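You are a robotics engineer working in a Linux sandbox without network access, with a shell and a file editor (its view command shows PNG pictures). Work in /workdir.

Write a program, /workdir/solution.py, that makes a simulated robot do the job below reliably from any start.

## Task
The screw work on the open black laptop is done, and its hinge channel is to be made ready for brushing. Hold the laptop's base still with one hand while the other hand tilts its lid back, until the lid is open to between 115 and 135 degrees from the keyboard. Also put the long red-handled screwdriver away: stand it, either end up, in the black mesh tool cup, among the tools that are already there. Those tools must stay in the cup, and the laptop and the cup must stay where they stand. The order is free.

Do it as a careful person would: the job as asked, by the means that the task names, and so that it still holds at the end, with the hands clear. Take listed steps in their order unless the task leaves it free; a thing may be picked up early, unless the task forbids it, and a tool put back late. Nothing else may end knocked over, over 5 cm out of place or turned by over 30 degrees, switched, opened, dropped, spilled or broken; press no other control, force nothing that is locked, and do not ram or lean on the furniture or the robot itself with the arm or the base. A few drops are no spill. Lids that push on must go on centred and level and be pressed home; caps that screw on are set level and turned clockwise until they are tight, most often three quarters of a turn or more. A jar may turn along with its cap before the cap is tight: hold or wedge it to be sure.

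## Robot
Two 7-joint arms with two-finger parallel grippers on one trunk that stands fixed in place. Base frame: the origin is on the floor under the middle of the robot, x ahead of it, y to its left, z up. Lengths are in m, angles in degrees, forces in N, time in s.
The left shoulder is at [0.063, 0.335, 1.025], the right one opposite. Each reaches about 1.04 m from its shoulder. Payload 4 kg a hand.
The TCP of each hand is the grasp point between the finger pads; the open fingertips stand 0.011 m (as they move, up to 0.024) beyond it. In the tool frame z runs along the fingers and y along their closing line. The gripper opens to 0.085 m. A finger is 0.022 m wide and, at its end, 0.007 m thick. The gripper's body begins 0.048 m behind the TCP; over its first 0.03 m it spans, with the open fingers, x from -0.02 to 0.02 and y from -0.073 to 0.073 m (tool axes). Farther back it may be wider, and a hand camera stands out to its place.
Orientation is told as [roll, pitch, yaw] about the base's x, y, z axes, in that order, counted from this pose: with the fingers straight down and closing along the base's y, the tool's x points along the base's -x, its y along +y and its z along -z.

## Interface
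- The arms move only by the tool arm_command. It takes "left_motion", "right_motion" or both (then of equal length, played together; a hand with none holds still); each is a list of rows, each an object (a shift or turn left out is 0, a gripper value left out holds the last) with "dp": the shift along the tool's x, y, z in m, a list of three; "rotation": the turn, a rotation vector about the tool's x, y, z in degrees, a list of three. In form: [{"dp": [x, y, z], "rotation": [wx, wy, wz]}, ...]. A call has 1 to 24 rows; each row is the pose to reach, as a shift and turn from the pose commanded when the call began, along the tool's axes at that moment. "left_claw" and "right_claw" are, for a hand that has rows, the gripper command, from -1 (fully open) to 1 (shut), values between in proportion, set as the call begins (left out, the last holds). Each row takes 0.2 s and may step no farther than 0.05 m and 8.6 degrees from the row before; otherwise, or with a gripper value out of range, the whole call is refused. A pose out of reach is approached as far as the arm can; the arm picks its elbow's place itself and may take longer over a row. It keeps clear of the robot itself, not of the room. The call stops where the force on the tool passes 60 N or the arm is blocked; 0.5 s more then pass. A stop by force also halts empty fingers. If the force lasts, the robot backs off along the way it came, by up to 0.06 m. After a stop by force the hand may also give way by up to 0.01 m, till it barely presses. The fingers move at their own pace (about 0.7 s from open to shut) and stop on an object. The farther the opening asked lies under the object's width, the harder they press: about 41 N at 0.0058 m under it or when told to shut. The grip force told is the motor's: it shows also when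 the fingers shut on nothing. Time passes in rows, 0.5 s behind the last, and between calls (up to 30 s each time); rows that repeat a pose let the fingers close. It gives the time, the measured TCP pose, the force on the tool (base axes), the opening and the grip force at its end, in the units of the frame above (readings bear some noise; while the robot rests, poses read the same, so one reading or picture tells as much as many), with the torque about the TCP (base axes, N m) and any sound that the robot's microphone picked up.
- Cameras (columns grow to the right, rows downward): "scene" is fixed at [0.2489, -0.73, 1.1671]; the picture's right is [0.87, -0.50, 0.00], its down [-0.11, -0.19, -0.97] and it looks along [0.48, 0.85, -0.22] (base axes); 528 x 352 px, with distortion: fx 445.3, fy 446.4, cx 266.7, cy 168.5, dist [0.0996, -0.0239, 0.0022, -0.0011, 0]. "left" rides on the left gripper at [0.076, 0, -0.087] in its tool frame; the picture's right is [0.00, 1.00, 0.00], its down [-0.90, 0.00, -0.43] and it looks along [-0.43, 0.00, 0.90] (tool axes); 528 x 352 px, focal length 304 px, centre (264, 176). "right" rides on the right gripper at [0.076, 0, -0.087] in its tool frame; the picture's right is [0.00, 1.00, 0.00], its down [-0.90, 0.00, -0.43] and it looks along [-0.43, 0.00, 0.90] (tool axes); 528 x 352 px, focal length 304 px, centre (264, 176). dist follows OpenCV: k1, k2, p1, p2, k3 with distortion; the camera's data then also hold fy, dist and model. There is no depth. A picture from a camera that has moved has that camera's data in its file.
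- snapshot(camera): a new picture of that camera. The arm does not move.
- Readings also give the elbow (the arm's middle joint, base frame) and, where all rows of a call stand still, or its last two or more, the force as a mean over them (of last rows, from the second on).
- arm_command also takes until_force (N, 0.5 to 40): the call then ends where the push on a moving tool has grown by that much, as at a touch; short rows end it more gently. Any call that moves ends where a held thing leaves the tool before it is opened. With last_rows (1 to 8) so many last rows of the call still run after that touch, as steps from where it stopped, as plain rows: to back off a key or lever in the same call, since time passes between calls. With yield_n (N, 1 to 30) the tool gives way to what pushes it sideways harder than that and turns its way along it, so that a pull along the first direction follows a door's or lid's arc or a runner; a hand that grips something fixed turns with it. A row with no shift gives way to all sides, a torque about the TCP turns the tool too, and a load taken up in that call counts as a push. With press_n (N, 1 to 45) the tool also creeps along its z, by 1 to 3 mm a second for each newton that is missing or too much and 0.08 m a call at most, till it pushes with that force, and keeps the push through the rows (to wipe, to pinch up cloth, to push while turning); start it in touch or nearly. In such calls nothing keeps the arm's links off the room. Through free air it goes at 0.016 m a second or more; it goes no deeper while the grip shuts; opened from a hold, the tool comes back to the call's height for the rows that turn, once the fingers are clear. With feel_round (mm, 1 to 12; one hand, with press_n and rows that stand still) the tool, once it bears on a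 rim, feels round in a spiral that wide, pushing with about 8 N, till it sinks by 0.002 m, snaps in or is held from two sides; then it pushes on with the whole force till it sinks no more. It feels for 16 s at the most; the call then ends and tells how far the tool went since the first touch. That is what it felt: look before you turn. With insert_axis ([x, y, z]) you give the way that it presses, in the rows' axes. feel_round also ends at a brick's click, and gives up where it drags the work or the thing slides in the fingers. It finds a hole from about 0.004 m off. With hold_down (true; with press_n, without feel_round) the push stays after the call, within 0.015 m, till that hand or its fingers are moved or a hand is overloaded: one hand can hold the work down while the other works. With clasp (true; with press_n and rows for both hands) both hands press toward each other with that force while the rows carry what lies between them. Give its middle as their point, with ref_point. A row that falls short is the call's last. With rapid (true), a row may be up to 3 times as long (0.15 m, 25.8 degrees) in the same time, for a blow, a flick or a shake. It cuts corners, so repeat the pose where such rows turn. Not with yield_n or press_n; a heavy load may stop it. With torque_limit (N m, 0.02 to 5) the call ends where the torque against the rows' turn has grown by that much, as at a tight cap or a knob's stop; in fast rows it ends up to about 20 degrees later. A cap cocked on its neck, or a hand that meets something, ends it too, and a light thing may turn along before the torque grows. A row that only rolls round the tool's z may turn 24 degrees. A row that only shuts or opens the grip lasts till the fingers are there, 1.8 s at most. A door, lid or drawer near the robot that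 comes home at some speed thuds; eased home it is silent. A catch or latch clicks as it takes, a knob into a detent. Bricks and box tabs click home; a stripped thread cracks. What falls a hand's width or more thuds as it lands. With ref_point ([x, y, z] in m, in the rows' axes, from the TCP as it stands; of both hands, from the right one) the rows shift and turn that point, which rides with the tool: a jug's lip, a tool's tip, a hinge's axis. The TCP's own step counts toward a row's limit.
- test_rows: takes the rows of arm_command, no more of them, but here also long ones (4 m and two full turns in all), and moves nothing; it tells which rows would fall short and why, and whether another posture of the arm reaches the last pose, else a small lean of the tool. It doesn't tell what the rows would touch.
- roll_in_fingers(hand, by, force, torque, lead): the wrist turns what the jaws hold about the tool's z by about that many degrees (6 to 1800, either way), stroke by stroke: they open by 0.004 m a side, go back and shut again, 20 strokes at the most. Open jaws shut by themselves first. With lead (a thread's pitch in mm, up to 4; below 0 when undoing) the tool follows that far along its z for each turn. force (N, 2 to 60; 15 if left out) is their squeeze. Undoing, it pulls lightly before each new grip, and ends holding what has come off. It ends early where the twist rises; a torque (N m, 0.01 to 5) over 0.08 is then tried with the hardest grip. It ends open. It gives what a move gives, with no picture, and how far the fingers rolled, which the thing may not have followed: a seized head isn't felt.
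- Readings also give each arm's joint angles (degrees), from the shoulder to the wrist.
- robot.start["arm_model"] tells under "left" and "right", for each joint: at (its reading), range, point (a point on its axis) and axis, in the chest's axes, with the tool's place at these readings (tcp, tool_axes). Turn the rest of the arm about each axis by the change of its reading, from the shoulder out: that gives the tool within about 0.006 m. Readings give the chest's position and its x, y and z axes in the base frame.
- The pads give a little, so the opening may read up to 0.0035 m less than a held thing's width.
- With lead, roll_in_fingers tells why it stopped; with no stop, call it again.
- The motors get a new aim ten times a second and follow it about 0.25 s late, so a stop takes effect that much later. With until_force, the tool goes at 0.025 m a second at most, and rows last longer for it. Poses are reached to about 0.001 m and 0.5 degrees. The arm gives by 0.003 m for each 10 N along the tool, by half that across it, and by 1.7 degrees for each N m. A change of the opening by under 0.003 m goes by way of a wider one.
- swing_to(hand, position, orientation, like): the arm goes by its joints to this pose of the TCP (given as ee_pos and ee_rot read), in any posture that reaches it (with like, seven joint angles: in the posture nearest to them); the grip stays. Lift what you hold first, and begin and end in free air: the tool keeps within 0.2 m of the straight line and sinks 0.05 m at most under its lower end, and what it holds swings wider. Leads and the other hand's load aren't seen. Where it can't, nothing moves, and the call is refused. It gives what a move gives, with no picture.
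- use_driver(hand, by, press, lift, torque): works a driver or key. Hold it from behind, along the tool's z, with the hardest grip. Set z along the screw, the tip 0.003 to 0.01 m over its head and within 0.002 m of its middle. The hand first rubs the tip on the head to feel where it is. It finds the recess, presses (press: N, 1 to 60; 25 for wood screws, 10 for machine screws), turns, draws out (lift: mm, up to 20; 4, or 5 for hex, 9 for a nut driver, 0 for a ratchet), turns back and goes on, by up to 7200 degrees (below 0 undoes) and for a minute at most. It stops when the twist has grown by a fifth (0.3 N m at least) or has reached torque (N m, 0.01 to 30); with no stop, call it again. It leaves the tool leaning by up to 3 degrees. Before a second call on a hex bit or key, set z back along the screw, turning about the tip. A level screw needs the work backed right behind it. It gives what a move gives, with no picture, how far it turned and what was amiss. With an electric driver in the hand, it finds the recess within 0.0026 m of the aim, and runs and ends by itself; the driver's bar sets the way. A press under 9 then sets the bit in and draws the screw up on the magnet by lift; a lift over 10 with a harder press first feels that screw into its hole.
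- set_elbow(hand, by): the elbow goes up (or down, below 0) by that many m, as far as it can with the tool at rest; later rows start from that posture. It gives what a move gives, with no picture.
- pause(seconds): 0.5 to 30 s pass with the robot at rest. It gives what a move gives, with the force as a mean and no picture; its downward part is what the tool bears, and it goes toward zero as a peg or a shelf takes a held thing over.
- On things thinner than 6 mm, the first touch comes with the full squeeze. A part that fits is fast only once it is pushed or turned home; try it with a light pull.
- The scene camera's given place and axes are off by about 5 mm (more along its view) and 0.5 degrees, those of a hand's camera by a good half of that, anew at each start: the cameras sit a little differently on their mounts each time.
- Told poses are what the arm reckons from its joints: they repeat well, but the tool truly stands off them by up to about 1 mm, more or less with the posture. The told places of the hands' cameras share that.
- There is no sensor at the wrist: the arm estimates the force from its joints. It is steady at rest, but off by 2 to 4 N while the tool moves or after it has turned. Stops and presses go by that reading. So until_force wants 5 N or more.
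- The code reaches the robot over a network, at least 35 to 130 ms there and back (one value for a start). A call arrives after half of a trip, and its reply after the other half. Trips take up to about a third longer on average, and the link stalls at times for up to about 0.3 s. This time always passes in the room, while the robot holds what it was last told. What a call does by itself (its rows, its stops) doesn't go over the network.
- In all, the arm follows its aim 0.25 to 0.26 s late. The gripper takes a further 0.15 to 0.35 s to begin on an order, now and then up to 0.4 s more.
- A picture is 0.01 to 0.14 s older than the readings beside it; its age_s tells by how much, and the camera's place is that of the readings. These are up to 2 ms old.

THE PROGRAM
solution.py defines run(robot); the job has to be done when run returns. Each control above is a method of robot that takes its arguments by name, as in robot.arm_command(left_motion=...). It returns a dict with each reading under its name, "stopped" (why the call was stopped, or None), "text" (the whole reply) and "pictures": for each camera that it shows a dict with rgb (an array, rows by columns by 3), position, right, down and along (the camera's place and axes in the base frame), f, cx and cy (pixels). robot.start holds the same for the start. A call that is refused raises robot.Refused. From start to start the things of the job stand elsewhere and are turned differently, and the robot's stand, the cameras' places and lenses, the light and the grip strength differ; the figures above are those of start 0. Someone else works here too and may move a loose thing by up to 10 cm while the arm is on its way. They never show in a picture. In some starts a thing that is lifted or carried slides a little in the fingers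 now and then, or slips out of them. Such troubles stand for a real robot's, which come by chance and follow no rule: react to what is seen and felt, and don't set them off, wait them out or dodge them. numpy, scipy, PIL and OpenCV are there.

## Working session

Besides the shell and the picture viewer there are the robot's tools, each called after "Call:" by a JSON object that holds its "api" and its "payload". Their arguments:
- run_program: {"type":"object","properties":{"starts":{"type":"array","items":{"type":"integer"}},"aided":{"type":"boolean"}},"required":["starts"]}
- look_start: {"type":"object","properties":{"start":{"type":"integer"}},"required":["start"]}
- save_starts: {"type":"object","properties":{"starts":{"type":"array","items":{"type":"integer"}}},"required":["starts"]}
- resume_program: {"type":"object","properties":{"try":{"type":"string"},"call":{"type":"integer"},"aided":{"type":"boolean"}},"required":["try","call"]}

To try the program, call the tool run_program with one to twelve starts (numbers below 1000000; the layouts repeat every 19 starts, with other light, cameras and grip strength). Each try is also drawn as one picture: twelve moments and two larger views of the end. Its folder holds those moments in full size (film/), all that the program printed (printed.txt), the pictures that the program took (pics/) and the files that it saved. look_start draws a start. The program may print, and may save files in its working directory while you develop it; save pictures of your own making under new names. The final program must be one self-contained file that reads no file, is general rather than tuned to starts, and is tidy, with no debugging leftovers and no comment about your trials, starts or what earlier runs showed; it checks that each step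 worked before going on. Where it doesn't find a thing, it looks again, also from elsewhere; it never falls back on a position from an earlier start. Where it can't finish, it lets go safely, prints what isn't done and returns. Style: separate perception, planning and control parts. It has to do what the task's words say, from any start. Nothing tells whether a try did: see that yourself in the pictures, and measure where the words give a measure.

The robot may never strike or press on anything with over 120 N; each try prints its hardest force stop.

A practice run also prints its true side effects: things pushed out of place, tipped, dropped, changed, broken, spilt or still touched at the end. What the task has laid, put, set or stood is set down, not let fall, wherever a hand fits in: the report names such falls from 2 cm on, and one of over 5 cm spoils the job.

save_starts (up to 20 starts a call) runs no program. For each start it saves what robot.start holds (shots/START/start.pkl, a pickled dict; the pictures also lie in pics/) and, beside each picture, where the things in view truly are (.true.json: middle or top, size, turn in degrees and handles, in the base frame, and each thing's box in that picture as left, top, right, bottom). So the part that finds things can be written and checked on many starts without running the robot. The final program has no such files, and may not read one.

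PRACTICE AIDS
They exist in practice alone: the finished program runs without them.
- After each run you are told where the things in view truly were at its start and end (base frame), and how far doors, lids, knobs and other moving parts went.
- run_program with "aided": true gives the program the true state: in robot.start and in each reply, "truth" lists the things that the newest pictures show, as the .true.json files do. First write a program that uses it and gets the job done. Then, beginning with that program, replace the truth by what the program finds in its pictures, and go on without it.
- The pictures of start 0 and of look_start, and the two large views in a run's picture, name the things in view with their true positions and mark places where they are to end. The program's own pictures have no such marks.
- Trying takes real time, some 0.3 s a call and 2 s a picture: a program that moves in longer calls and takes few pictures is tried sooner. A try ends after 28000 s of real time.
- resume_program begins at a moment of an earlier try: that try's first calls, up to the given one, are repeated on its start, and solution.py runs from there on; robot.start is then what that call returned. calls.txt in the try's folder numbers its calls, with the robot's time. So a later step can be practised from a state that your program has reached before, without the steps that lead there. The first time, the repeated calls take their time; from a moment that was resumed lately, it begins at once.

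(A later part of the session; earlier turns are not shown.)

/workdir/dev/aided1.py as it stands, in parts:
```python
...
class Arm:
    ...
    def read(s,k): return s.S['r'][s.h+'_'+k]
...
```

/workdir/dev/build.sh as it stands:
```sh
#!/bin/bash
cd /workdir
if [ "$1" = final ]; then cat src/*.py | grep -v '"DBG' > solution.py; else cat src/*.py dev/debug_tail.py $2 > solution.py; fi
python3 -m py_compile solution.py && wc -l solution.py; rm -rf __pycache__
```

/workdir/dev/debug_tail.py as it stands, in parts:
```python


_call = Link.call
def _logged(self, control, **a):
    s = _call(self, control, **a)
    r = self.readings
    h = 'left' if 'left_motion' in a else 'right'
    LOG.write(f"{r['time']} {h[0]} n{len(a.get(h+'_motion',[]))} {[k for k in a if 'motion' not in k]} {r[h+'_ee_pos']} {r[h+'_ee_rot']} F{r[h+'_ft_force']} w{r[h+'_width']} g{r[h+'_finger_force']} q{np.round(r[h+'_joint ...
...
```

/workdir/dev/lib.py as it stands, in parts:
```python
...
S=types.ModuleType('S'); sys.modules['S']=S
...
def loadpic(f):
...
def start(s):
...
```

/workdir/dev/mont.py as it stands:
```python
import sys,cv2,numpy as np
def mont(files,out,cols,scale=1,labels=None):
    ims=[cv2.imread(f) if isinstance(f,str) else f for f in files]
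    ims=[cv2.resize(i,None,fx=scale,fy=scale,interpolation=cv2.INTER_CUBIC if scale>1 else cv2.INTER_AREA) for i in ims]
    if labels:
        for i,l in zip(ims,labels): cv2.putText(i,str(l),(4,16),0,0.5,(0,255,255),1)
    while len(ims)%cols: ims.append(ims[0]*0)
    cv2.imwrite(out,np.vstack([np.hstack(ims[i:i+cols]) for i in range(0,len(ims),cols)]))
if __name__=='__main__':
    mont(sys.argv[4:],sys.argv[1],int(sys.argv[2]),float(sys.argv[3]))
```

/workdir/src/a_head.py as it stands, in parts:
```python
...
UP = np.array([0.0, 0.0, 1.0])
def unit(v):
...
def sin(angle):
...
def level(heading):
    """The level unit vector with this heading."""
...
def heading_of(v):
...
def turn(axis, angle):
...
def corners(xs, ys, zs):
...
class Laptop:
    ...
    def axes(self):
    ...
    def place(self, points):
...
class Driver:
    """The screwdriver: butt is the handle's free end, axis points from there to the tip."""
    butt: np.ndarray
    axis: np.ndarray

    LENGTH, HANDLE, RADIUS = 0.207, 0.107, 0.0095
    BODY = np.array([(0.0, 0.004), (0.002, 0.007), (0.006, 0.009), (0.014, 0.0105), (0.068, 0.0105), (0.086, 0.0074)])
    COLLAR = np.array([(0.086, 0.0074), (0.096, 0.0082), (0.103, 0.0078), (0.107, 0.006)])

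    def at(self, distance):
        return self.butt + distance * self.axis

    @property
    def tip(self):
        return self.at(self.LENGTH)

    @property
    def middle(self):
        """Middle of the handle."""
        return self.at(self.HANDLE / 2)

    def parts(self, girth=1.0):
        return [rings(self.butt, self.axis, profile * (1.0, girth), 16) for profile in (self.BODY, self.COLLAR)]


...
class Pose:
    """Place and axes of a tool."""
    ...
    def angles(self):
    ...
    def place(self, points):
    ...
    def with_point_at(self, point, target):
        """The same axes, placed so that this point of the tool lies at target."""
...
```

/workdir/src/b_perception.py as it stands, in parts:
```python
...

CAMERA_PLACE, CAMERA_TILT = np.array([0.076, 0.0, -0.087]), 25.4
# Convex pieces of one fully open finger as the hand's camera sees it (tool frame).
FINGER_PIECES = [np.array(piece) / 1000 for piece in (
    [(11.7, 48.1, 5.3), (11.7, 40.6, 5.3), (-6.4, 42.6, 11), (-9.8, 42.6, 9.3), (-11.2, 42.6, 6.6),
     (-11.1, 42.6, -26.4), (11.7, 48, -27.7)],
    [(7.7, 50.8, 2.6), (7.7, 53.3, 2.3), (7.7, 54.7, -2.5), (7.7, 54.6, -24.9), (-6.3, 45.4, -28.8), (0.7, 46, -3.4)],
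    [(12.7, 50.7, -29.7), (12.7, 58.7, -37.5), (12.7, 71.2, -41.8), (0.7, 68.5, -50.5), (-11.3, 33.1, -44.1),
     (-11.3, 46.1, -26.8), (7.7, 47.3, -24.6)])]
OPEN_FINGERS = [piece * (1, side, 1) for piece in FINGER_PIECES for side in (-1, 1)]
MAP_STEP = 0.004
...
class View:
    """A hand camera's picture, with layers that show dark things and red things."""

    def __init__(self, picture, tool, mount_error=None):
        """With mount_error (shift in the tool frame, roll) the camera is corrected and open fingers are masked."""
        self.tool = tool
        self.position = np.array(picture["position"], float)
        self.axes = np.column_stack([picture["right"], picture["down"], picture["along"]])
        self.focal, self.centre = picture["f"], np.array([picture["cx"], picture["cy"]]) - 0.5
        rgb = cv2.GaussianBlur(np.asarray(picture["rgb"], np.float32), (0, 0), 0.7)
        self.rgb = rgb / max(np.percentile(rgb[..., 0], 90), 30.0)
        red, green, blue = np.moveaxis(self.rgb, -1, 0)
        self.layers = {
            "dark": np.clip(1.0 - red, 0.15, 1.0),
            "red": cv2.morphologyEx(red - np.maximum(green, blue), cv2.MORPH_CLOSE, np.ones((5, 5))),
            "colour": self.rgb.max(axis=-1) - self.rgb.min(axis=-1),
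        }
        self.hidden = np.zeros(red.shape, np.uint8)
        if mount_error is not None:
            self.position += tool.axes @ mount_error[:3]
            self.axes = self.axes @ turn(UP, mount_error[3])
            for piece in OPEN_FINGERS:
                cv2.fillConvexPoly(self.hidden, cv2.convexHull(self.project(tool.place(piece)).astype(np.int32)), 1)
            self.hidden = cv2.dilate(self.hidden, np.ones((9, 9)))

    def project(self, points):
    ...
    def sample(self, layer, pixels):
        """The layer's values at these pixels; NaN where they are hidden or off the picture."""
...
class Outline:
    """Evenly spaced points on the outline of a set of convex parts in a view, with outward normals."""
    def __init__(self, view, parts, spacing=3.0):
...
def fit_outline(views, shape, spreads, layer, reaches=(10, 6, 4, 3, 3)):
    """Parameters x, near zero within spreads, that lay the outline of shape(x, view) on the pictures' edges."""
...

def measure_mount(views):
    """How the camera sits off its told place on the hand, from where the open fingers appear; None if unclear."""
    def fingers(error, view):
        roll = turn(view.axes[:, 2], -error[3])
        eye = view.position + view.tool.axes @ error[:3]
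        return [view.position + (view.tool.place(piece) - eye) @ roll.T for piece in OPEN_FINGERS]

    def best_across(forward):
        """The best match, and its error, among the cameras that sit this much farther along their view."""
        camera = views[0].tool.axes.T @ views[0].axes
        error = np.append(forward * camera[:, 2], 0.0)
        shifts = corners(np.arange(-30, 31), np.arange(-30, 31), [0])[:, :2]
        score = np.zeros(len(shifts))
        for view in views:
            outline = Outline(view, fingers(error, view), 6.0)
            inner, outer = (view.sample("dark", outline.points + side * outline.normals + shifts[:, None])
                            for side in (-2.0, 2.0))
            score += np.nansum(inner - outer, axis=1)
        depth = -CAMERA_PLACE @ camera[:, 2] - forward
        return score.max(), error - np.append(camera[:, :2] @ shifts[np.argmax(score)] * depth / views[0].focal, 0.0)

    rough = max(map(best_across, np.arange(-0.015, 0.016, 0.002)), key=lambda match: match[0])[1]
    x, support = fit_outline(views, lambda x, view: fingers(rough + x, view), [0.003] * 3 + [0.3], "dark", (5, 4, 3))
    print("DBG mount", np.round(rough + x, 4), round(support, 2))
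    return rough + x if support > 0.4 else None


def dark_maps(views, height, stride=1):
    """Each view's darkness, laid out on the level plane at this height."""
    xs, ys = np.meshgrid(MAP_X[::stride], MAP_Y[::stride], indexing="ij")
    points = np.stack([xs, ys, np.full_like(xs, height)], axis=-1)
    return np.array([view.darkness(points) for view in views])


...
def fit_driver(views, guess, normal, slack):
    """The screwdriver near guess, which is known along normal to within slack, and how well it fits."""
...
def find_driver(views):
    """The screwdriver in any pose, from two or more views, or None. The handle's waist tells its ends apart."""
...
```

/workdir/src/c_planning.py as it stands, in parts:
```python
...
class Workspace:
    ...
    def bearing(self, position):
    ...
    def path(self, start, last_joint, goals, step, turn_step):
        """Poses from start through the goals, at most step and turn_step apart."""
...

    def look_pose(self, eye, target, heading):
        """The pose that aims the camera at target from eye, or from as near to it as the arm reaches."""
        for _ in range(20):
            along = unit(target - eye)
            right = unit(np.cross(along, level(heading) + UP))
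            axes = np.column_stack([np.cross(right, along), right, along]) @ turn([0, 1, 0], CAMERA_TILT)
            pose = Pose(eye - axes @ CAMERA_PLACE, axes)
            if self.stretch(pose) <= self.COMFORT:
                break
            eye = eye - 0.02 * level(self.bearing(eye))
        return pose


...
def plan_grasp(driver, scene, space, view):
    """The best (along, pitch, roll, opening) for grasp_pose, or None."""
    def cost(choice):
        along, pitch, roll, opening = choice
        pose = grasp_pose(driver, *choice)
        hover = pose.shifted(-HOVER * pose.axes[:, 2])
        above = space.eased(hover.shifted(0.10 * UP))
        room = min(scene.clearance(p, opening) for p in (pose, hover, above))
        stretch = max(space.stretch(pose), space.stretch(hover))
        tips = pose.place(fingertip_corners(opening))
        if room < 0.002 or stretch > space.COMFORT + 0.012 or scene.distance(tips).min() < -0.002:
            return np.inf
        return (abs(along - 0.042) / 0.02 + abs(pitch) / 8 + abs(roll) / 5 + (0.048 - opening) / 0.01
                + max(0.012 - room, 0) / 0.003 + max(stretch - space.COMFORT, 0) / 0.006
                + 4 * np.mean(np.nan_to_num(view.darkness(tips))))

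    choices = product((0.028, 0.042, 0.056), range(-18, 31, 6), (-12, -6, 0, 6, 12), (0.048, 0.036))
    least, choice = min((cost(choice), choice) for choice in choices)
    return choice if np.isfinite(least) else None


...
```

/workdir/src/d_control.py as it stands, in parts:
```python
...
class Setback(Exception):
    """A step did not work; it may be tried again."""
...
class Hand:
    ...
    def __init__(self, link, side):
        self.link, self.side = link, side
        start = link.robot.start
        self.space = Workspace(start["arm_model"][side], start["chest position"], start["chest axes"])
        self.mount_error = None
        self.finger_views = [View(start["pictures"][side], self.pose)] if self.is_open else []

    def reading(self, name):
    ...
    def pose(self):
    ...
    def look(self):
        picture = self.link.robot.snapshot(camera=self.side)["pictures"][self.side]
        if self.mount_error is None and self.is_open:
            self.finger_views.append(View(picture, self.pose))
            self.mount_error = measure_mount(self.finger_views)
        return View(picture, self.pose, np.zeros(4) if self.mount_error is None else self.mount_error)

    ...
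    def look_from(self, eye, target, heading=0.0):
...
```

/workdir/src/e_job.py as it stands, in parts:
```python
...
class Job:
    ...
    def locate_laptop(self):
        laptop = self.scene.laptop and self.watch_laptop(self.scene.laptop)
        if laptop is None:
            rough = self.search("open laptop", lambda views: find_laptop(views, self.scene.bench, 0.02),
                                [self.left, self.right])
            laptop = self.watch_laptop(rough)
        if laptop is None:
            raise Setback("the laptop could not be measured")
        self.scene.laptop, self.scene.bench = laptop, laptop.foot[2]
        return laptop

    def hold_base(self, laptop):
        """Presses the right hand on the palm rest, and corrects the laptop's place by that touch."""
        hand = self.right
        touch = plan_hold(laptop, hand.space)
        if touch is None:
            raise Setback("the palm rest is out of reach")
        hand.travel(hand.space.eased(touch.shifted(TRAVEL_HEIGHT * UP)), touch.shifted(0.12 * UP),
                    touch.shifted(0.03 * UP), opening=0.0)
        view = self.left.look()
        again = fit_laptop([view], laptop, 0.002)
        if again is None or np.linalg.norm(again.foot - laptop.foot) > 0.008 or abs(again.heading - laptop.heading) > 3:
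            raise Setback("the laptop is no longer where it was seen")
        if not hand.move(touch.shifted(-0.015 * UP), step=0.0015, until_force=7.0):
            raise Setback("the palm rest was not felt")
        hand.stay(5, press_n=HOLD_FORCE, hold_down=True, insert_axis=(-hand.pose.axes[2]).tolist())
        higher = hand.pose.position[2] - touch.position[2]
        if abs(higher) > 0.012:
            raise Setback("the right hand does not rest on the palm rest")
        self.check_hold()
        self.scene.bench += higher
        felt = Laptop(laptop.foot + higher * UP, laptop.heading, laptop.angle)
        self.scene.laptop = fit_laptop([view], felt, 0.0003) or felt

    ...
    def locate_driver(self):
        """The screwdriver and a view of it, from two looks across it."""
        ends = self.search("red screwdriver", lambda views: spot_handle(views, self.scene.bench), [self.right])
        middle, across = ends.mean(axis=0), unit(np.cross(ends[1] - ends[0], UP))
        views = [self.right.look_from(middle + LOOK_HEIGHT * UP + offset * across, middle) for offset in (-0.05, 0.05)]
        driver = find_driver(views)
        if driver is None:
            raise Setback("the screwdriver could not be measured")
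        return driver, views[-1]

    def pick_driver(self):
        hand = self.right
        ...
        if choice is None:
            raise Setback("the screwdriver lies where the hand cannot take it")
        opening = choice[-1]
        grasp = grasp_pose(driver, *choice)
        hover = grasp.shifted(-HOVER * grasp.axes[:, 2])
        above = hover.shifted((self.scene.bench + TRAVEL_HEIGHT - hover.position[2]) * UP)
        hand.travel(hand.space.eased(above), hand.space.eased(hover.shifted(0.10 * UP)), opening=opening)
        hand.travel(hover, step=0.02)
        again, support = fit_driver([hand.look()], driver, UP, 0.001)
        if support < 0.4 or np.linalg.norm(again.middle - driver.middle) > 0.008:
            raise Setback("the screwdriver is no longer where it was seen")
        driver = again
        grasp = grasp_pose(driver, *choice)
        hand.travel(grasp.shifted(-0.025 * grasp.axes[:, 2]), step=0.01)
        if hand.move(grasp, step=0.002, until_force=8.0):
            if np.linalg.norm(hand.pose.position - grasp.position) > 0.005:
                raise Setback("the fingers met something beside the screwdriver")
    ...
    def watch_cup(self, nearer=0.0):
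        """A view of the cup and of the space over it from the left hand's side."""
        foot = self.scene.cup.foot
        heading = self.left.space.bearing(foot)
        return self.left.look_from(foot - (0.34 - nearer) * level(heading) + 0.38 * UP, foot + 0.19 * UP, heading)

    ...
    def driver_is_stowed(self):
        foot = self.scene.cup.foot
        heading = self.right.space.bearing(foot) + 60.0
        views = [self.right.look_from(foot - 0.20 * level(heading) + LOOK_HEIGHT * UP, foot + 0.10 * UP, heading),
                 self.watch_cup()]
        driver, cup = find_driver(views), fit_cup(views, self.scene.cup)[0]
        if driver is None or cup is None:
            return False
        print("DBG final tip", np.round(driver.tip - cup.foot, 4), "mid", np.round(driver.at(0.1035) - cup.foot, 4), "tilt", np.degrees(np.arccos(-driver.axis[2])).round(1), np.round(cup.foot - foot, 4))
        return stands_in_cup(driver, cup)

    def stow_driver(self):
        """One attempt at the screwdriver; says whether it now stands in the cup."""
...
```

```bash
cd /workdir && python3 - <<'E'
import re
p='src/b_perception.py'; s=open(p).read()
a=s.index("FINGER_PIECES = ["); b=s.index("OPEN_FINGERS = ")
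new='''FINGER_PIECES = [np.array(piece) / 1000 for piece in (
    [(12, 48.1, 4.8), (12, 40.6, 4.8), (-6.1, 42.6, 10.5), (-9.5, 42.6, 8.8), (-10.9, 42.6, 6.1),
     (-10.8, 42.6, -26.9), (12, 48, -28.2)],
    [(8, 50.8, 2.1), (8, 53.3, 1.8), (8, 54.7, -3), (8, 54.6, -25.4), (-6, 45.4, -29.3), (1, 46, -3.9)],
    [(13, 50.7, -30.2), (13, 58.7, -38), (13, 71.2, -42.3), (1, 68.5, -51), (-11, 33.1, -44.6),
     (-11, 46.1, -27.3), (8, 47.3, -25.1)])]
'''
s=s[:a]+new+s[b:]
s=s.replace("np.array([0.076, 0.0, -0.087]), 25.4","np.array([0.0763, 0.0, -0.0875]), 25.5")
s=s.replace("CAMERA_PLACE, CAMERA_TILT = np.array([0.0763, 0.0, -0.0875]), 25.5\n","""CAMERA_PLACE = np.array([0.0763, 0.0, -0.0875])
CAMERA_AXES = turn([0, 1, 0], -25.5) @ turn(UP, 90.0)   # right, down and along, in the tool frame
""")
s=s.replace('''    def __init__(self, picture, tool, mount_error=None):''','''    def __init__(self, picture, mount_error=None):''')
s=s.replace('''        self.tool = tool
        self.position = np.array(picture["position"], float)
        self.axes = np.column_stack([picture["right"], picture["down"], picture["along"]])
''','''        self.position = np.array(picture["position"], float)
        self.axes = np.column_stack([picture["right"], picture["down"], picture["along"]])
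        self.tool = tool = Pose(self.position, self.axes @ CAMERA_AXES.T).with_point_at(CAMERA_PLACE, self.position)
''')
s=s.replace("self.position += tool.axes @ mount_error[:3]","self.position = self.position + tool.axes @ mount_error[:3]")
s=s.replace('''        camera = views[0].tool.axes.T @ views[0].axes
        error = np.append(forward * camera[:, 2], 0.0)''','''        error = np.append(forward * CAMERA_AXES[:, 2], 0.0)''')
s=s.replace('''        depth = -CAMERA_PLACE @ camera[:, 2] - forward
        return score.max(), error - np.append(camera[:, :2] @ shifts[np.argmax(score)] * depth / views[0].focal, 0.0)''','''        depth = -CAMERA_PLACE @ CAMERA_AXES[:, 2] - forward
        across = CAMERA_AXES[:, :2] @ shifts[np.argmax(score)] * depth / views[0].focal
        return score.max(), error - np.append(across, 0.0)''')
open(p,'w').write(s)
p='src/d_control.py'; s=open(p).read()
s=s.replace('View(start["pictures"][side], self.pose)','View(start["pictures"][side])').replace("View(picture, self.pose))","View(picture))").replace("View(picture, self.pose, np.zeros","View(picture, np.zeros")
open(p,'w').write(s)
p='src/c_planning.py'; s=open(p).read()
s=s.replace("axes = np.column_stack([np.cross(right, along), right, along]) @ turn([0, 1, 0], CAMERA_TILT)","axes = np.column_stack([right, np.cross(along, right), along]) @ CAMERA_AXES.T")
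open(p,'w').write(s)
E
cat >> dev/lib.py <<'E'
import io,contextlib
def quiet(f,*a):
    with contextlib.redirect_stdout(io.StringIO()): return f(*a)
def runviews(run):
    """calibrated views of a run by file name"""
    V={}
    for side in ('left','right'):
        fs=sorted(glob.glob(f'/workdir/runs/{run}/pics/*_{side}.png')); P=[loadpic(f) for f in fs]
        e=quiet(S.measure_mount,[S.View(p) for p in P[:2]])
        for f,p in zip(fs,P): V[os.path.basename(f)[:-4]]=S.View(p,e if e is not None else np.zeros(4))
    return dict(sorted(V.items()))
E
cd dev; cat > t7.py <<'E'
from lib import *
print(S.CAMERA_AXES.T)
for run,a,b,true in [('006_start2','088_right','090_left',[0.666,-0.185,0.878]),('006_start4',-2,-1,[0.717,-0.142,0.875]),('005_start1',-2,-1,[0.727,-0.208,0.875])]:
    V=runviews(run); k=list(V)
    vs=[V[x] if isinstance(x,str) else V[k[x]] for x in (a,b)]
    d=S.find_driver(vs); print(run,(d.at(.1035)-true)*1000,d.tip[2]-.77,np.degrees(np.arccos(-d.axis[2])))
    s=int(run.split('start')[1]); _,T=start(s)
    R=[x for x in k if 'right' in x and 50<int(x[:3])<66]
    d=S.find_driver([V[x] for x in R[-3:-1]]); print(R,(d.at(.1035)-T['red screwdriver']['centre'])*1000,d.axis)
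E
python3 t7.py
```

```text
[[ 0.      1.      0.    ]
 [-0.9026  0.     -0.4305]
 [-0.4305  0.      0.9026]]
006_start2 [1.6325 4.4911 4.7176] 0.048781891984978065 51.84898400862809
['051_right', '054_right', '056_right', '060_right'] [ 2.4352  0.6576 -0.6341] [-0.9999 -0.0001  0.0151]
006_start4 [0.7021 2.594  2.3708] 0.014060016413058873 25.636955074564383
['052_right', '054_right', '056_right', '060_right'] [ 2.1731  0.1513 -0.4968] [-0.9998 -0.0016  0.0213]
005_start1 [ 0.4725 -0.1426  4.4029] 0.013261120794152426 21.735078186567947
['052_right', '054_right', '057_right', '061_right'] [ 2.4242  1.0942 -1.2192] [-0.9994 -0.0026  0.0348]
```

```bash
cd /workdir/dev; cat > t8.py <<'E'
from lib import *
from scipy.ndimage import map_coordinates
rows=[]
for run in ['005_start1','006_start2','006_start4','006_start7']:
    V=runviews(run); k=list(V)
    s=int(run.split('start')[1]); _,T=start(s); c=np.array(T['red screwdriver']['centre']); c[2]=.7795
    R=[x for x in k if 'right' in x and 50<int(x[:3])<66]
    for x in (R[-2],R[-1]):
        v=V[x]
        ss=np.arange(-.008,.215,.00025); ts=np.arange(-.016,.016,.00025)
        P=c+np.stack([0.1035-ss[None]+0*ts[:,None],ts[:,None]+0*ss[None],0*ts[:,None]+0*ss[None]],-1)
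        px=v.project(P); im=np.stack([map_coordinates(v.rgb[...,i],[px[...,1],px[...,0]],order=1) for i in (2,1,0)],-1)
        im=np.clip(im*220,0,255).astype(np.uint8).copy()
        for a,r in np.vstack([S.Driver.BODY,S.Driver.COLLAR,[[.207,0]]]):
            for sg in(-1,1): cv2.circle(im,(int((a+.008)/.00025),int((sg*r+.016)/.00025)),2,(0,255,0),-1)
        rows.append(im)
cv2.imwrite('a.png',np.vstack(rows))
E
python3 t8.py
```

```text
(no output)
```

View /workdir/dev/a.png

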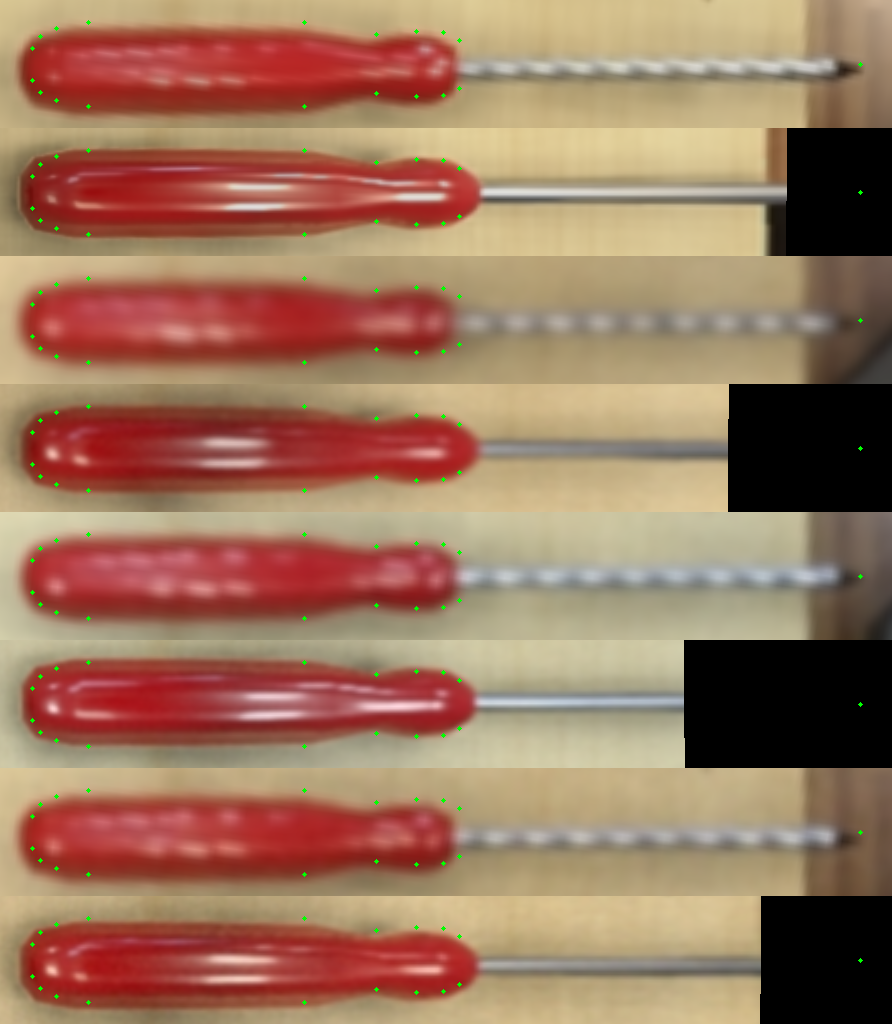

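```bash
cd /workdir && python3 - <<'E'
def sub(p,old,new):
    s=open(p).read(); assert old in s,(p,old); open(p,'w').write(s.replace(old,new))
s=open('src/a_head.py').read()
a=s.index("    LENGTH, HANDLE, RADIUS = "); b=s.index("    def at(self, distance)")
sub('src/a_head.py',s[a:b],'''    LENGTH, HANDLE, RADIUS = 0.209, 0.1085, 0.0095
    BODY = np.array([(0.0, 0.0045), (0.002, 0.0072), (0.006, 0.0092), (0.014, 0.0104), (0.07, 0.0104), (0.088, 0.0072)])
    COLLAR = np.array([(0.088, 0.0072), (0.099, 0.0084), (0.105, 0.0075), (HANDLE, 0.005)])

''')
sub('src/c_planning.py','''    def look_pose(self, eye, target, heading):
        """The pose that aims the camera at target from eye, or from as near to it as the arm reaches."""
        for _ in range(20):
            along = unit(target - eye)
            right = unit(np.cross(along, level(heading) + UP))
''','''    def look_pose(self, eye, target, heading):
        """Aims the camera at target from eye, or from as near as the arm reaches; the picture's top is at heading."""
        for _ in range(20):
            along = unit(target - eye)
            right = unit(np.cross(along, level(heading)))
''')
sub('src/c_planning.py',"abs(along - 0.042) / 0.02","abs(along - 0.030) / 0.015")
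sub('src/c_planning.py',"product((0.028, 0.042, 0.056)","product((0.022, 0.030, 0.042, 0.056)")
sub('src/e_job.py','''        heading = self.left.space.bearing(foot)
        return self.left.look_from(foot - (0.34 - nearer) * level(heading) + 0.38 * UP, foot + 0.19 * UP, heading)''','''        heading = np.clip(self.right.pose.angles()[0] - 120.0, -70.0, -35.0)
        aim = foot + 0.17 * UP + 0.03 * level(heading + 90.0)
        return self.left.look_from(foot - (0.30 - nearer) * level(heading) + 0.40 * UP, aim, heading - 90.0)''')
sub('src/e_job.py','''            raise Setback("the screwdriver could not be measured")
''','''            raise Setback("the screwdriver could not be measured")
        if abs(driver.axis[2]) < sin(4) and abs(driver.middle[2] - Driver.RADIUS - self.scene.bench) < 0.005:
            driver = fit_driver(views, driver.lying_on(self.scene.bench), UP, 0.0003)[0]
''')
sub('src/e_job.py',"again, support = fit_driver([hand.look()], driver, UP, 0.001)","again, support = fit_driver([hand.look()], driver, UP, 0.0003)")
sub('src/a_head.py','''    def parts(self, girth=1.0):''','''    def lying_on(self, height):
        return Driver(np.append(self.butt[:2], height + self.RADIUS), level(heading_of(self.axis)))

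    def parts(self, girth=1.0):''')
sub('src/e_job.py','''        self.scene.laptop, self.scene.bench = laptop, laptop.foot[2]
''','''        self.scene.laptop, self.scene.bench = laptop, laptop.foot[2]
        print("DBG laptop", np.round(laptop.foot, 4))
''')
sub('src/e_job.py','''        self.scene.bench += higher
''','''        self.scene.bench += higher
        print("DBG felt", round(self.scene.bench, 4))
''')
sub('src/e_job.py',"driver.at(0.1035)","driver.at(0.106)")
E
cat > dev/exp_tail.py <<'E'
SLOTS = [(0.032, -5.0, 12.0, 135.0)]
def run(robot):
    global LOG
    LOG = open('log.txt', 'w')
    job = Job(robot); job.scene.bench = 0.77
    try: print(job.stow_driver())
    except Setback as e: print(e)
E
dev/build.sh dev/exp_tail.py; sed -n '38,46p' runs/006_start2/calls.txt
```

```text
1250 solution.py
38 71.9 s snapshot
39 73.4 s arm_command
40 73.4 s snapshot
41 75.0 s arm_command
42 75.1 s snapshot
43 77.1 s arm_command
44 77.1 s snapshot
45 79.7 s arm_command
46 82.2 s arm_command
```

Call:
{"api": "resume_program", "payload": {"try": "006_start2", "call": 42}}

```text
start 2: the program crashed; ended at 75 s after 0 calls; force stops 0; side effects: none; picture: runs/007_start2/film.png
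truly, at the start (base frame, m): open laptop middle [0.63, 0.176, 0.779], turned -91.0 degrees; laptop lid middle [0.733, 0.173, 0.898], turned to 85.0 degrees (shut 0.0, open 135.0); red screwdriver middle [0.593, -0.08, 0.78], turned -90.0 degrees; mesh tool cup middle [0.64, -0.22, 0.82], turned -90.0 degrees; black screwdriver middle [0.631, -0.198, 0.854], turned -87.0 degrees; long nose pliers middle [0.61, -0.221, 0.85], turned -88.0 degrees; orange screwdriver middle [0.636, -0.211, 0.838], turned -89.0 degrees; teal precision screwdriver middle [0.634, -0.236, 0.84], turned -98.0 degrees; teal precision screwdriver middle [0.633, -0.221, 0.833], turned -88.0 degrees; grey precision screwdriver middle [0.65, -0.213, 0.83], turned -143.0 degrees; wad of old tape middle [0.569, -0.261, 0.775]; right click key middle [0.541, 0.177, 0.787], slid to -0.0 (shut 0.0, open 0.001); touchpad middle [0.568, 0.196, 0.787], slid to -0.0 (shut 0.0, open 0.001); space key middle [0.61, 0.198, 0.787], slid to -0.0 (shut 0.0, open 0.001); left alt key middle [0.611, 0.247, 0.787], slid to -0.0 (shut 0.0, open 0.001); right alt key middle [0.609, 0.149, 0.787], slid to -0.0 (shut 0.0, open 0.001)
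truly, at the end (base frame, m): open laptop middle [0.631, 0.177, 0.779], turned -91.0 degrees; laptop lid middle [0.805, 0.171, 0.875], turned to 125.8 degrees (shut 0.0, open 135.0); red screwdriver middle [0.593, -0.08, 0.78], turned -90.0 degrees; mesh tool cup middle [0.64, -0.22, 0.82], turned -90.0 degrees; black screwdriver middle [0.631, -0.198, 0.854], turned -87.0 degrees; orange screwdriver middle [0.636, -0.211, 0.838], turned -89.0 degrees; long nose pliers middle [0.61, -0.221, 0.85], turned -88.0 degrees; grey precision screwdriver middle [0.65, -0.213, 0.83], turned -143.0 degrees; teal precision screwdriver middle [0.633, -0.221, 0.833], turned -88.0 degrees; teal precision screwdriver middle [0.634, -0.236, 0.84], turned -98.0 degrees; wad of old tape middle [0.569, -0.261, 0.775]; page down key middle [0.61, 0.055, 0.787], slid to -0.0 (shut 0.0, open 0.001); right arrow key middle [0.597, 0.056, 0.787], slid to -0.0 (shut 0.0, open 0.001); loose letter t keycap middle [0.715, -0.235, 0.771], turned -78.0 degrees; backslash key middle [0.66, 0.057, 0.787], slid to -0.0 (shut 0.0, open 0.001); enter key middle [0.642, 0.064, 0.787], slid to -0.0 (shut 0.0, open 0.001)
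truly, parts that move: laptop lid turns from 0 (shut) to 135 (open) degrees: 85 at the start, 85 to 125.8 on the way, 125.8 at the end; right click key slides from 0 (shut) to 1 (open) mm: -0 at the start, -0 to -0 on the way, -0 at the end; touchpad slides from 0 (shut) to 1 (open) mm: -0 at the start, -0 to -0 on the way, -0 at the end; space key slides from 0 (shut) to 1 (open) mm: -0 at the start, -0 to -0 on the way, -0 at the end; left alt key slides from 0 (shut) to 1 (open) mm: -0 at the start, -0 to -0 on the way, -0 at the end; right alt key slides from 0 (shut) to 1 (open) mm: -0 at the start, -0 to -0 on the way, -0 at the end; home key slides from 0 (shut) to 1 (open) mm: -0 at the start, -0 to -0 on the way, -0 at the end; fn key slides from 0 (shut) to 1 (open) mm: -0 at the start, -0 to -0 on the way, -0 at the end
Traceback (most recent call last):
  File "solution.py", line 1250, in run
    _run(robot)
    ~~~~^^^^^^^
  File "solution.py", line 1226, in run
    job = Job(robot)
  File "solution.py", line 910, in __init__
    self.left, self.right = Hand(link, "left"), Hand(link, "right")
                            ~~~~^^^^^^^^^^^^^^
  File "solution.py", line 816, in __init__
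    self.finger_views = [View(start["pictures"][side])] if self.is_open else []
                              ~~~~~~~~~~~~~~~~~^^^^^^
KeyError: 'left'
```

```bash
cd /workdir && cat > dev/ed.py <<'E'
def sub(p,old,new):
    p='/workdir/src/'+p; s=open(p).read(); assert s.count(old)==1,(p,old,s.count(old)); open(p,'w').write(s.replace(old,new))
def between(p,a,b,new):
    p='/workdir/src/'+p; s=open(p).read(); i=s.index(a); j=s.index(b,i); open(p,'w').write(s[:i]+new+s[j:])
E
cd dev; python3 - <<'E'
from ed import *
sub('d_control.py','''        self.mount_error = None
        self.finger_views = [View(start["pictures"][side])] if self.is_open else []
''','''        self.mount_error = None
''')
sub('d_control.py','''            self.finger_views.append(View(picture))
            self.mount_error = measure_mount(self.finger_views)
''','''            self.mount_error = measure_mount(View(picture))
''')
between('b_perception.py','def measure_mount(views):','def dark_maps(','''def measure_mount(view):
    """How the camera sits off its told place on the hand, from where the open fingers appear; None if unclear."""
    def fingers(error):
        roll = turn(view.axes[:, 2], -error[3])
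        eye = view.position + view.tool.axes @ error[:3]
        return [view.position + (view.tool.place(piece) - eye) @ roll.T for piece in OPEN_FINGERS]

    def best_across(forward):
        """The best match, and its error, among the cameras that sit this much farther along their view."""
        error = np.append(forward * CAMERA_AXES[:, 2], 0.0)
        shifts = corners(np.arange(-30, 31), np.arange(-30, 31), [0])[:, :2]
        outline = Outline(view, fingers(error), 6.0)
        inner, outer = (view.sample("dark", outline.points + side * outline.normals + shifts[:, None])
                        for side in (-2.0, 2.0))
        score = np.nansum(inner - outer, axis=1)
        depth = -CAMERA_PLACE @ CAMERA_AXES[:, 2] - forward
        across = CAMERA_AXES[:, :2] @ shifts[np.argmax(score)] * depth / view.focal
        return score.max(), error - np.append(across, 0.0)

    rough = max(map(best_across, np.arange(-0.015, 0.016, 0.002)), key=lambda match: match[0])[1]
    x, support = fit_outline([view], lambda x, _: fingers(rough + x), [0.003] * 3 + [0.3], "dark", (5, 4, 3))
    print("DBG mount", np.round(rough + x, 4), round(support, 2))
    return rough + x if support > 0.45 else None


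''')
E
sed -i 's/quiet(S.measure_mount,\[S.View(p) for p in P\[:2\]\])/quiet(S.measure_mount,S.View(P[1]))/' lib.py; cd ..; dev/build.sh debug dev/exp_tail.py
```

```text
1253 solution.py
```

Call:
{"api": "resume_program", "payload": {"try": "006_start2", "call": 42}}

```text
start 2: the program ran to its end; ended at 142 s after 38 calls; force stops 0; side effects: none; picture: runs/008_start2/film.png
truly, at the start (base frame, m): open laptop middle [0.63, 0.176, 0.779], turned -91.0 degrees; laptop lid middle [0.733, 0.173, 0.898], turned to 85.0 degrees (shut 0.0, open 135.0); red screwdriver middle [0.593, -0.08, 0.78], turned -90.0 degrees; mesh tool cup middle [0.64, -0.22, 0.82], turned -90.0 degrees; black screwdriver middle [0.631, -0.198, 0.854], turned -87.0 degrees; long nose pliers middle [0.61, -0.221, 0.85], turned -88.0 degrees; orange screwdriver middle [0.636, -0.211, 0.838], turned -89.0 degrees; teal precision screwdriver middle [0.634, -0.236, 0.84], turned -98.0 degrees; teal precision screwdriver middle [0.633, -0.221, 0.833], turned -88.0 degrees; grey precision screwdriver middle [0.65, -0.213, 0.83], turned -143.0 degrees; wad of old tape middle [0.569, -0.261, 0.775]; right click key middle [0.541, 0.177, 0.787], slid to -0.0 (shut 0.0, open 0.001); touchpad middle [0.568, 0.196, 0.787], slid to -0.0 (shut 0.0, open 0.001); space key middle [0.61, 0.198, 0.787], slid to -0.0 (shut 0.0, open 0.001); left alt key middle [0.611, 0.247, 0.787], slid to -0.0 (shut 0.0, open 0.001); right alt key middle [0.609, 0.149, 0.787], slid to -0.0 (shut 0.0, open 0.001)
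truly, at the end (base frame, m): open laptop middle [0.631, 0.177, 0.779], turned -91.0 degrees; laptop lid middle [0.805, 0.171, 0.875], turned to 125.8 degrees (shut 0.0, open 135.0); red screwdriver middle [0.647, -0.202, 0.865], turned 24.0 degrees; mesh tool cup middle [0.64, -0.22, 0.82], turned -90.0 degrees; teal precision screwdriver middle [0.633, -0.235, 0.84], turned -98.0 degrees; long nose pliers middle [0.61, -0.221, 0.85], turned -88.0 degrees; black screwdriver middle [0.631, -0.198, 0.854], turned -87.0 degrees; orange screwdriver middle [0.636, -0.211, 0.838], turned -89.0 degrees; teal precision screwdriver middle [0.634, -0.221, 0.833], turned -87.0 degrees; grey precision screwdriver middle [0.65, -0.212, 0.83], turned -158.0 degrees; wad of old tape middle [0.569, -0.261, 0.775]; blue microfibre cloth middle [0.67, -0.488, 0.773], its own corners [[0.59, -0.418, 0.773], [0.6, -0.568, 0.773], [0.749, -0.557, 0.773], [0.74, -0.407, 0.773]], 100% lying open; wad of old tape middle [0.55, -0.53, 0.775]; right arrow key middle [0.597, 0.056, 0.787], slid to -0.0 (shut 0.0, open 0.001); loose letter t keycap middle [0.715, -0.235, 0.771], turned -78.0 degrees; page down key middle [0.61, 0.055, 0.787], slid to -0.0 (shut 0.0, open 0.001)
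truly, parts that move: laptop lid turns from 0 (shut) to 135 (open) degrees: 85 at the start, 85 to 125.8 on the way, 125.8 at the end; right click key slides from 0 (shut) to 1 (open) mm: -0 at the start, -0 to -0 on the way, -0 at the end; touchpad slides from 0 (shut) to 1 (open) mm: -0 at the start, -0 to -0 on the way, -0 at the end; space key slides from 0 (shut) to 1 (open) mm: -0 at the start, -0 to -0 on the way, -0 at the end; left alt key slides from 0 (shut) to 1 (open) mm: -0 at the start, -0 to -0 on the way, -0 at the end; right alt key slides from 0 (shut) to 1 (open) mm: -0 at the start, -0 to -0 on the way, -0 at the end; page down key slides from 0 (shut) to 1 (open) mm: -0 at the start, -0 to -0 on the way, -0 at the end; right arrow key slides from 0 (shut) to 1 (open) mm: -0 at the start, -0 to -0 on the way, -0 at the end
DBG mount [0.0039 0.0005 0.0024 0.0021] 0.61
DBG mount [-0.0014  0.0012 -0.0044  0.0273] 0.66
DBG remeasure [-1.754e-01  1.000e-04  2.170e-02] 0.0071 [0.002  0.0001 0.    ]
DBG remeasure [-1.738e-01  1.000e-04  2.260e-02] 0.0019 [0.0027 0.0008 0.    ]
DBG left 0.0046
DBG final tip [ 0.0305 -0.0206  0.004 ] mid [0.0058 0.0199 0.0954] tilt 27.4 [0.0011 0.0004 0.    ]
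True
```

```bash
cd /workdir && cat > dev/show.py <<'E'
from lib import *
run=sys.argv[1]; n=int(sys.argv[2]) if len(sys.argv)>2 else 6
fs=sorted(glob.glob(f'/workdir/runs/{run}/pics/*.png'))
fs=fs[-n:] if len(sys.argv)<4 else [f for f in fs if int(os.path.basename(f)[:3])>=int(sys.argv[3])][:n]
ims=[]
for f in fs:
    im=cv2.imread(f); cv2.putText(im,os.path.basename(f),(4,14),0,.5,(0,255,0),1); ims.append(im)
while len(ims)%3: ims.append(0*ims[0])
cv2.imwrite('/workdir/dev/a.png',np.vstack([np.hstack(ims[i:i+3]) for i in range(0,len(ims),3)]))
E
cd dev; python3 show.py 008_start2 6; tail -22 ../runs/008_start2/log.txt | cut -c1-170
```

```text
98.7 r n13 ['until_force'] [0.6688, -0.0797, 0.7965] [0.1, 0.4, 180.0] F[0.2, -1.0, 0.2] w0.0484 g0.1 q[16, 62, -18, 52, 18, 68, -31]  
100.6 r n4 ['right_claw'] [0.6687, -0.0796, 0.7962] [0.1, 0.4, 180.0] F[-0.2, -0.3, -0.1] w0.0224 g33.1 q[16, 62, -18, 52, 18, 68, -31]  
102.1 r n4 [] [0.6686, -0.0797, 0.8406] [0.1, 0.4, 180.0] F[-1.8, 0.3, -1.0] w0.0224 g33.0 q[16, 60, -18, 49, 17, 73, -30]  
107.3 r n23 [] [0.6212, -0.1864, 1.1288] [40.6, 78.5, -43.9] F[2.9, 2.6, -3.4] w0.0208 g32.9 q[-41, 77, -92, 62, 0, 75, 87]  
112.1 l n21 ['left_claw'] [0.4878, -0.0652, 1.103] [-54.1, 12.8, 38.4] F[3.5, -0.2, 4.6] w0.0852 g0.1 q[-22, 26, -72, 108, 23, 11, 79]  
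look left [-0.00135345  0.00122756 -0.00443566  0.02732893]
113.3 r n2 [] [0.6226, -0.1875, 1.1243] [31.0, 77.1, -48.6] F[2.3, 1.1, -3.4] w0.0208 g32.8 q[-37, 76, -90, 54, 1, 84, 87]  
116.2 r n12 ['until_force'] [0.6316, -0.1953, 1.068] [30.8, 76.7, -49.2] F[0.7, -0.2, 1.9] w0.0208 g33.4 q[-37, 81, -89, 55, 4, 83, 91]  
117.1 l n1 ['left_claw'] [0.4873, -0.0646, 1.1034] [-54.6, 12.4, 37.9] F[2.4, -0.8, 4.3] w0.0852 g0.0 q[-23, 26, -73, 108, 24, 10, 79]  
look left [-0.00135345  0.00122756 -0.00443566  0.02732893]
118.3 r n2 [] [0.633, -0.1979, 1.0612] [28.6, 76.7, -51.0] F[-0.6, 0.8, 0.7] w0.0208 g33.1 q[-37, 81, -89, 54, 4, 84, 91]  
123.8 r n24 ['until_force'] [0.6413, -0.2063, 1.0026] [29.9, 76.9, -49.7] F[-0.5, -0.5, -0.8] w0.0208 g32.8 q[-37, 86, -87, 52, 6, 84, 96]  
128.0 r n18 ['until_force'] [0.6476, -0.2127, 0.9597] [30.1, 76.8, -49.5] F[1.8, 0.8, -1.2] w0.0208 g32.6 q[-36, 90, -85, 50, 8, 85, 100]  
131.2 r n19 ['until_force'] [0.6489, -0.2142, 0.9522] [30.7, 77.0, -49.1] F[-0.2, 0.7, 0.7] w0.0208 g32.8 q[-36, 90, -85, 49, 8, 86, 100] stopped in row 13 (right hand): 
132.9 r n4 ['right_claw'] [0.649, -0.2144, 0.9522] [30.7, 77.0, -49.0] F[0.2, 1.5, 0.9] w0.0324 g0.1 q[-36, 90, -85, 49, 8, 86, 100]  
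134.5 r n3 ['right_claw'] [0.649, -0.2144, 0.9522] [30.7, 77.0, -49.0] F[0.1, 1.4, 1.1] w0.0464 g0.0 q[-36, 90, -85, 49, 8, 86, 100]  
136.5 r n7 [] [0.6604, -0.2819, 0.9657] [30.8, 77.0, -48.9] F[-1.3, 0.1, -0.1] w0.0464 g0.1 q[-35, 90, -84, 36, 7, 99, 102]  
137.8 r n4 [] [0.6594, -0.2821, 1.04] [30.5, 76.9, -49.2] F[0.3, -2.0, -1.2] w0.0464 g0.1 q[-35, 84, -85, 34, 4, 101, 96]  
140.3 r n6 ['right_claw'] [0.5886, -0.3733, 1.0504] [0.0, 60.3, -109.0] F[0.1, -0.7, 1.9] w0.0852 g0.0 q[-68, 65, -82, 80, 6, 64, 77]  
look right [0.00391704 0.00051174 0.00244151 0.00211364]
141.4 l n2 ['left_claw'] [0.5287, -0.0333, 1.1038] [-54.5, 12.4, 24.0] F[2.4, -2.4, 6.2] w0.0852 g0.0 q[-30, 48, -87, 96, 29, 30, 98]  
look left [-0.00135345  0.00122756 -0.00443566  0.02732893]
```

View /workdir/dev/a.png

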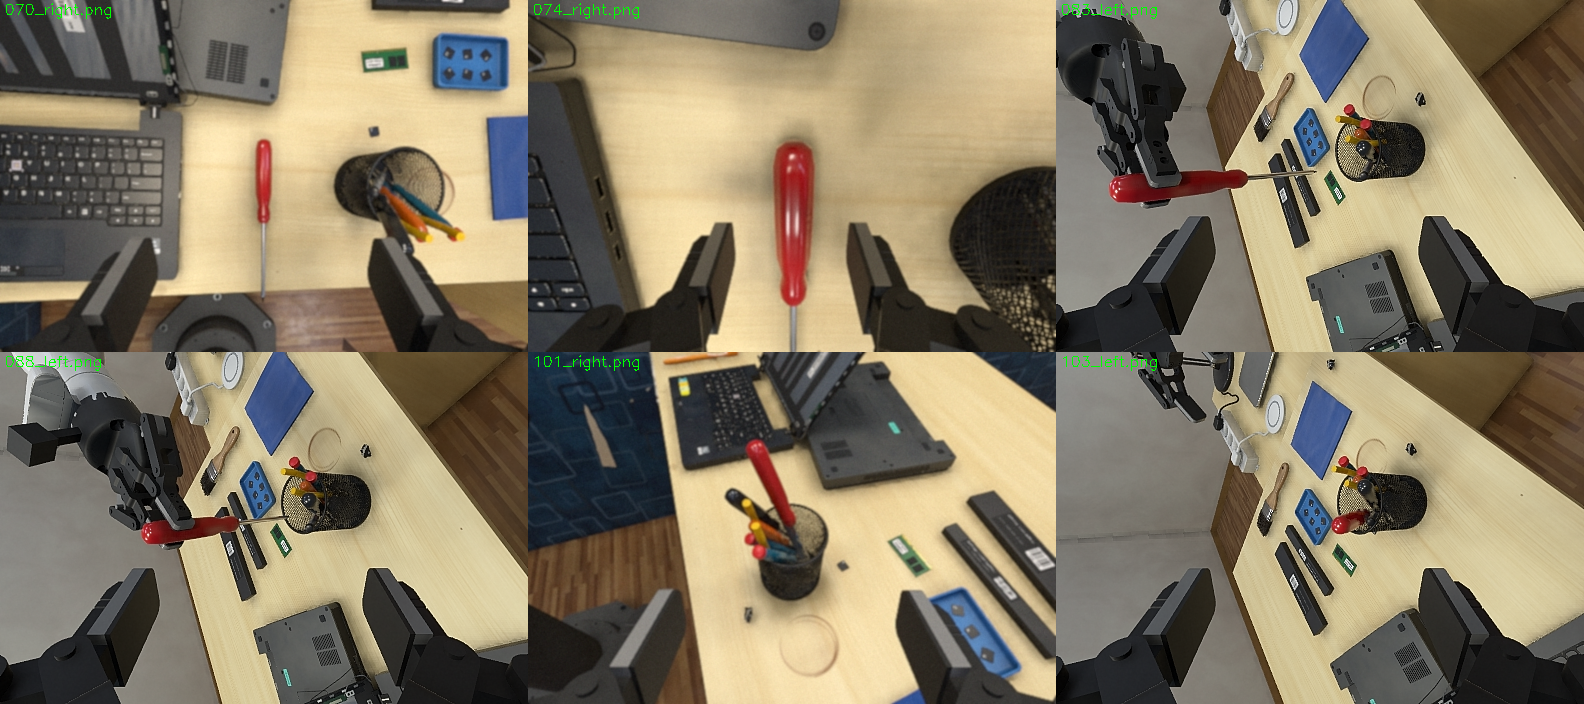

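```bash
cd /workdir && cat > dev/exp_tail.py <<'E'
def run(robot):
    global LOG, SLOTS
    LOG = open('log.txt', 'w')
    k = int(abs(robot.start['right_ee_pos'][0]*1e4)) % 3
    SLOTS = [[(0.032, -5.0, 12.0, 135.0), (0.033, -30.0, 14.0, 140.0), (0.033, 25.0, 10.0, 150.0)][k]]
    print(SLOTS)
    job = Job(robot); job.scene.bench = 0.77
    try: print(job.stow_driver())
    except Setback as e: print(e)
E
dev/build.sh debug dev/exp_tail.py; cd dev; python3 - <<'E'
from lib import *
print([(s,int(abs(start(s)[0]['right_ee_pos'][0]*1e4))%3, start(s)[1]['mesh tool cup']['centre'][:2]) for s in range(20)])
E
```

```text
1255 solution.py
[(0, 0, [0.69, -0.27]), (1, 0, [0.69, -0.22]), (2, 0, [0.64, -0.22]), (3, 1, [0.64, -0.17]), (4, 2, [0.69, -0.17]), (5, 2, [0.59, -0.22]), (6, 0, [0.59, -0.27]), (7, 1, [0.64, -0.27]), (8, 1, [0.64, -0.22]), (9, 0, [0.64, -0.17]), (10, 0, [0.69, -0.17]), (11, 0, [0.59, -0.22]), (12, 2, [0.59, -0.27]), (13, 1, [0.64, -0.27]), (14, 0, [0.59, -0.22]), (15, 2, [0.59, -0.27]), (16, 1, [0.64, -0.27]), (17, 0, [0.59, -0.27]), (18, 0, [0.64, -0.27]), (19, 1, [0.69, -0.27])]
```

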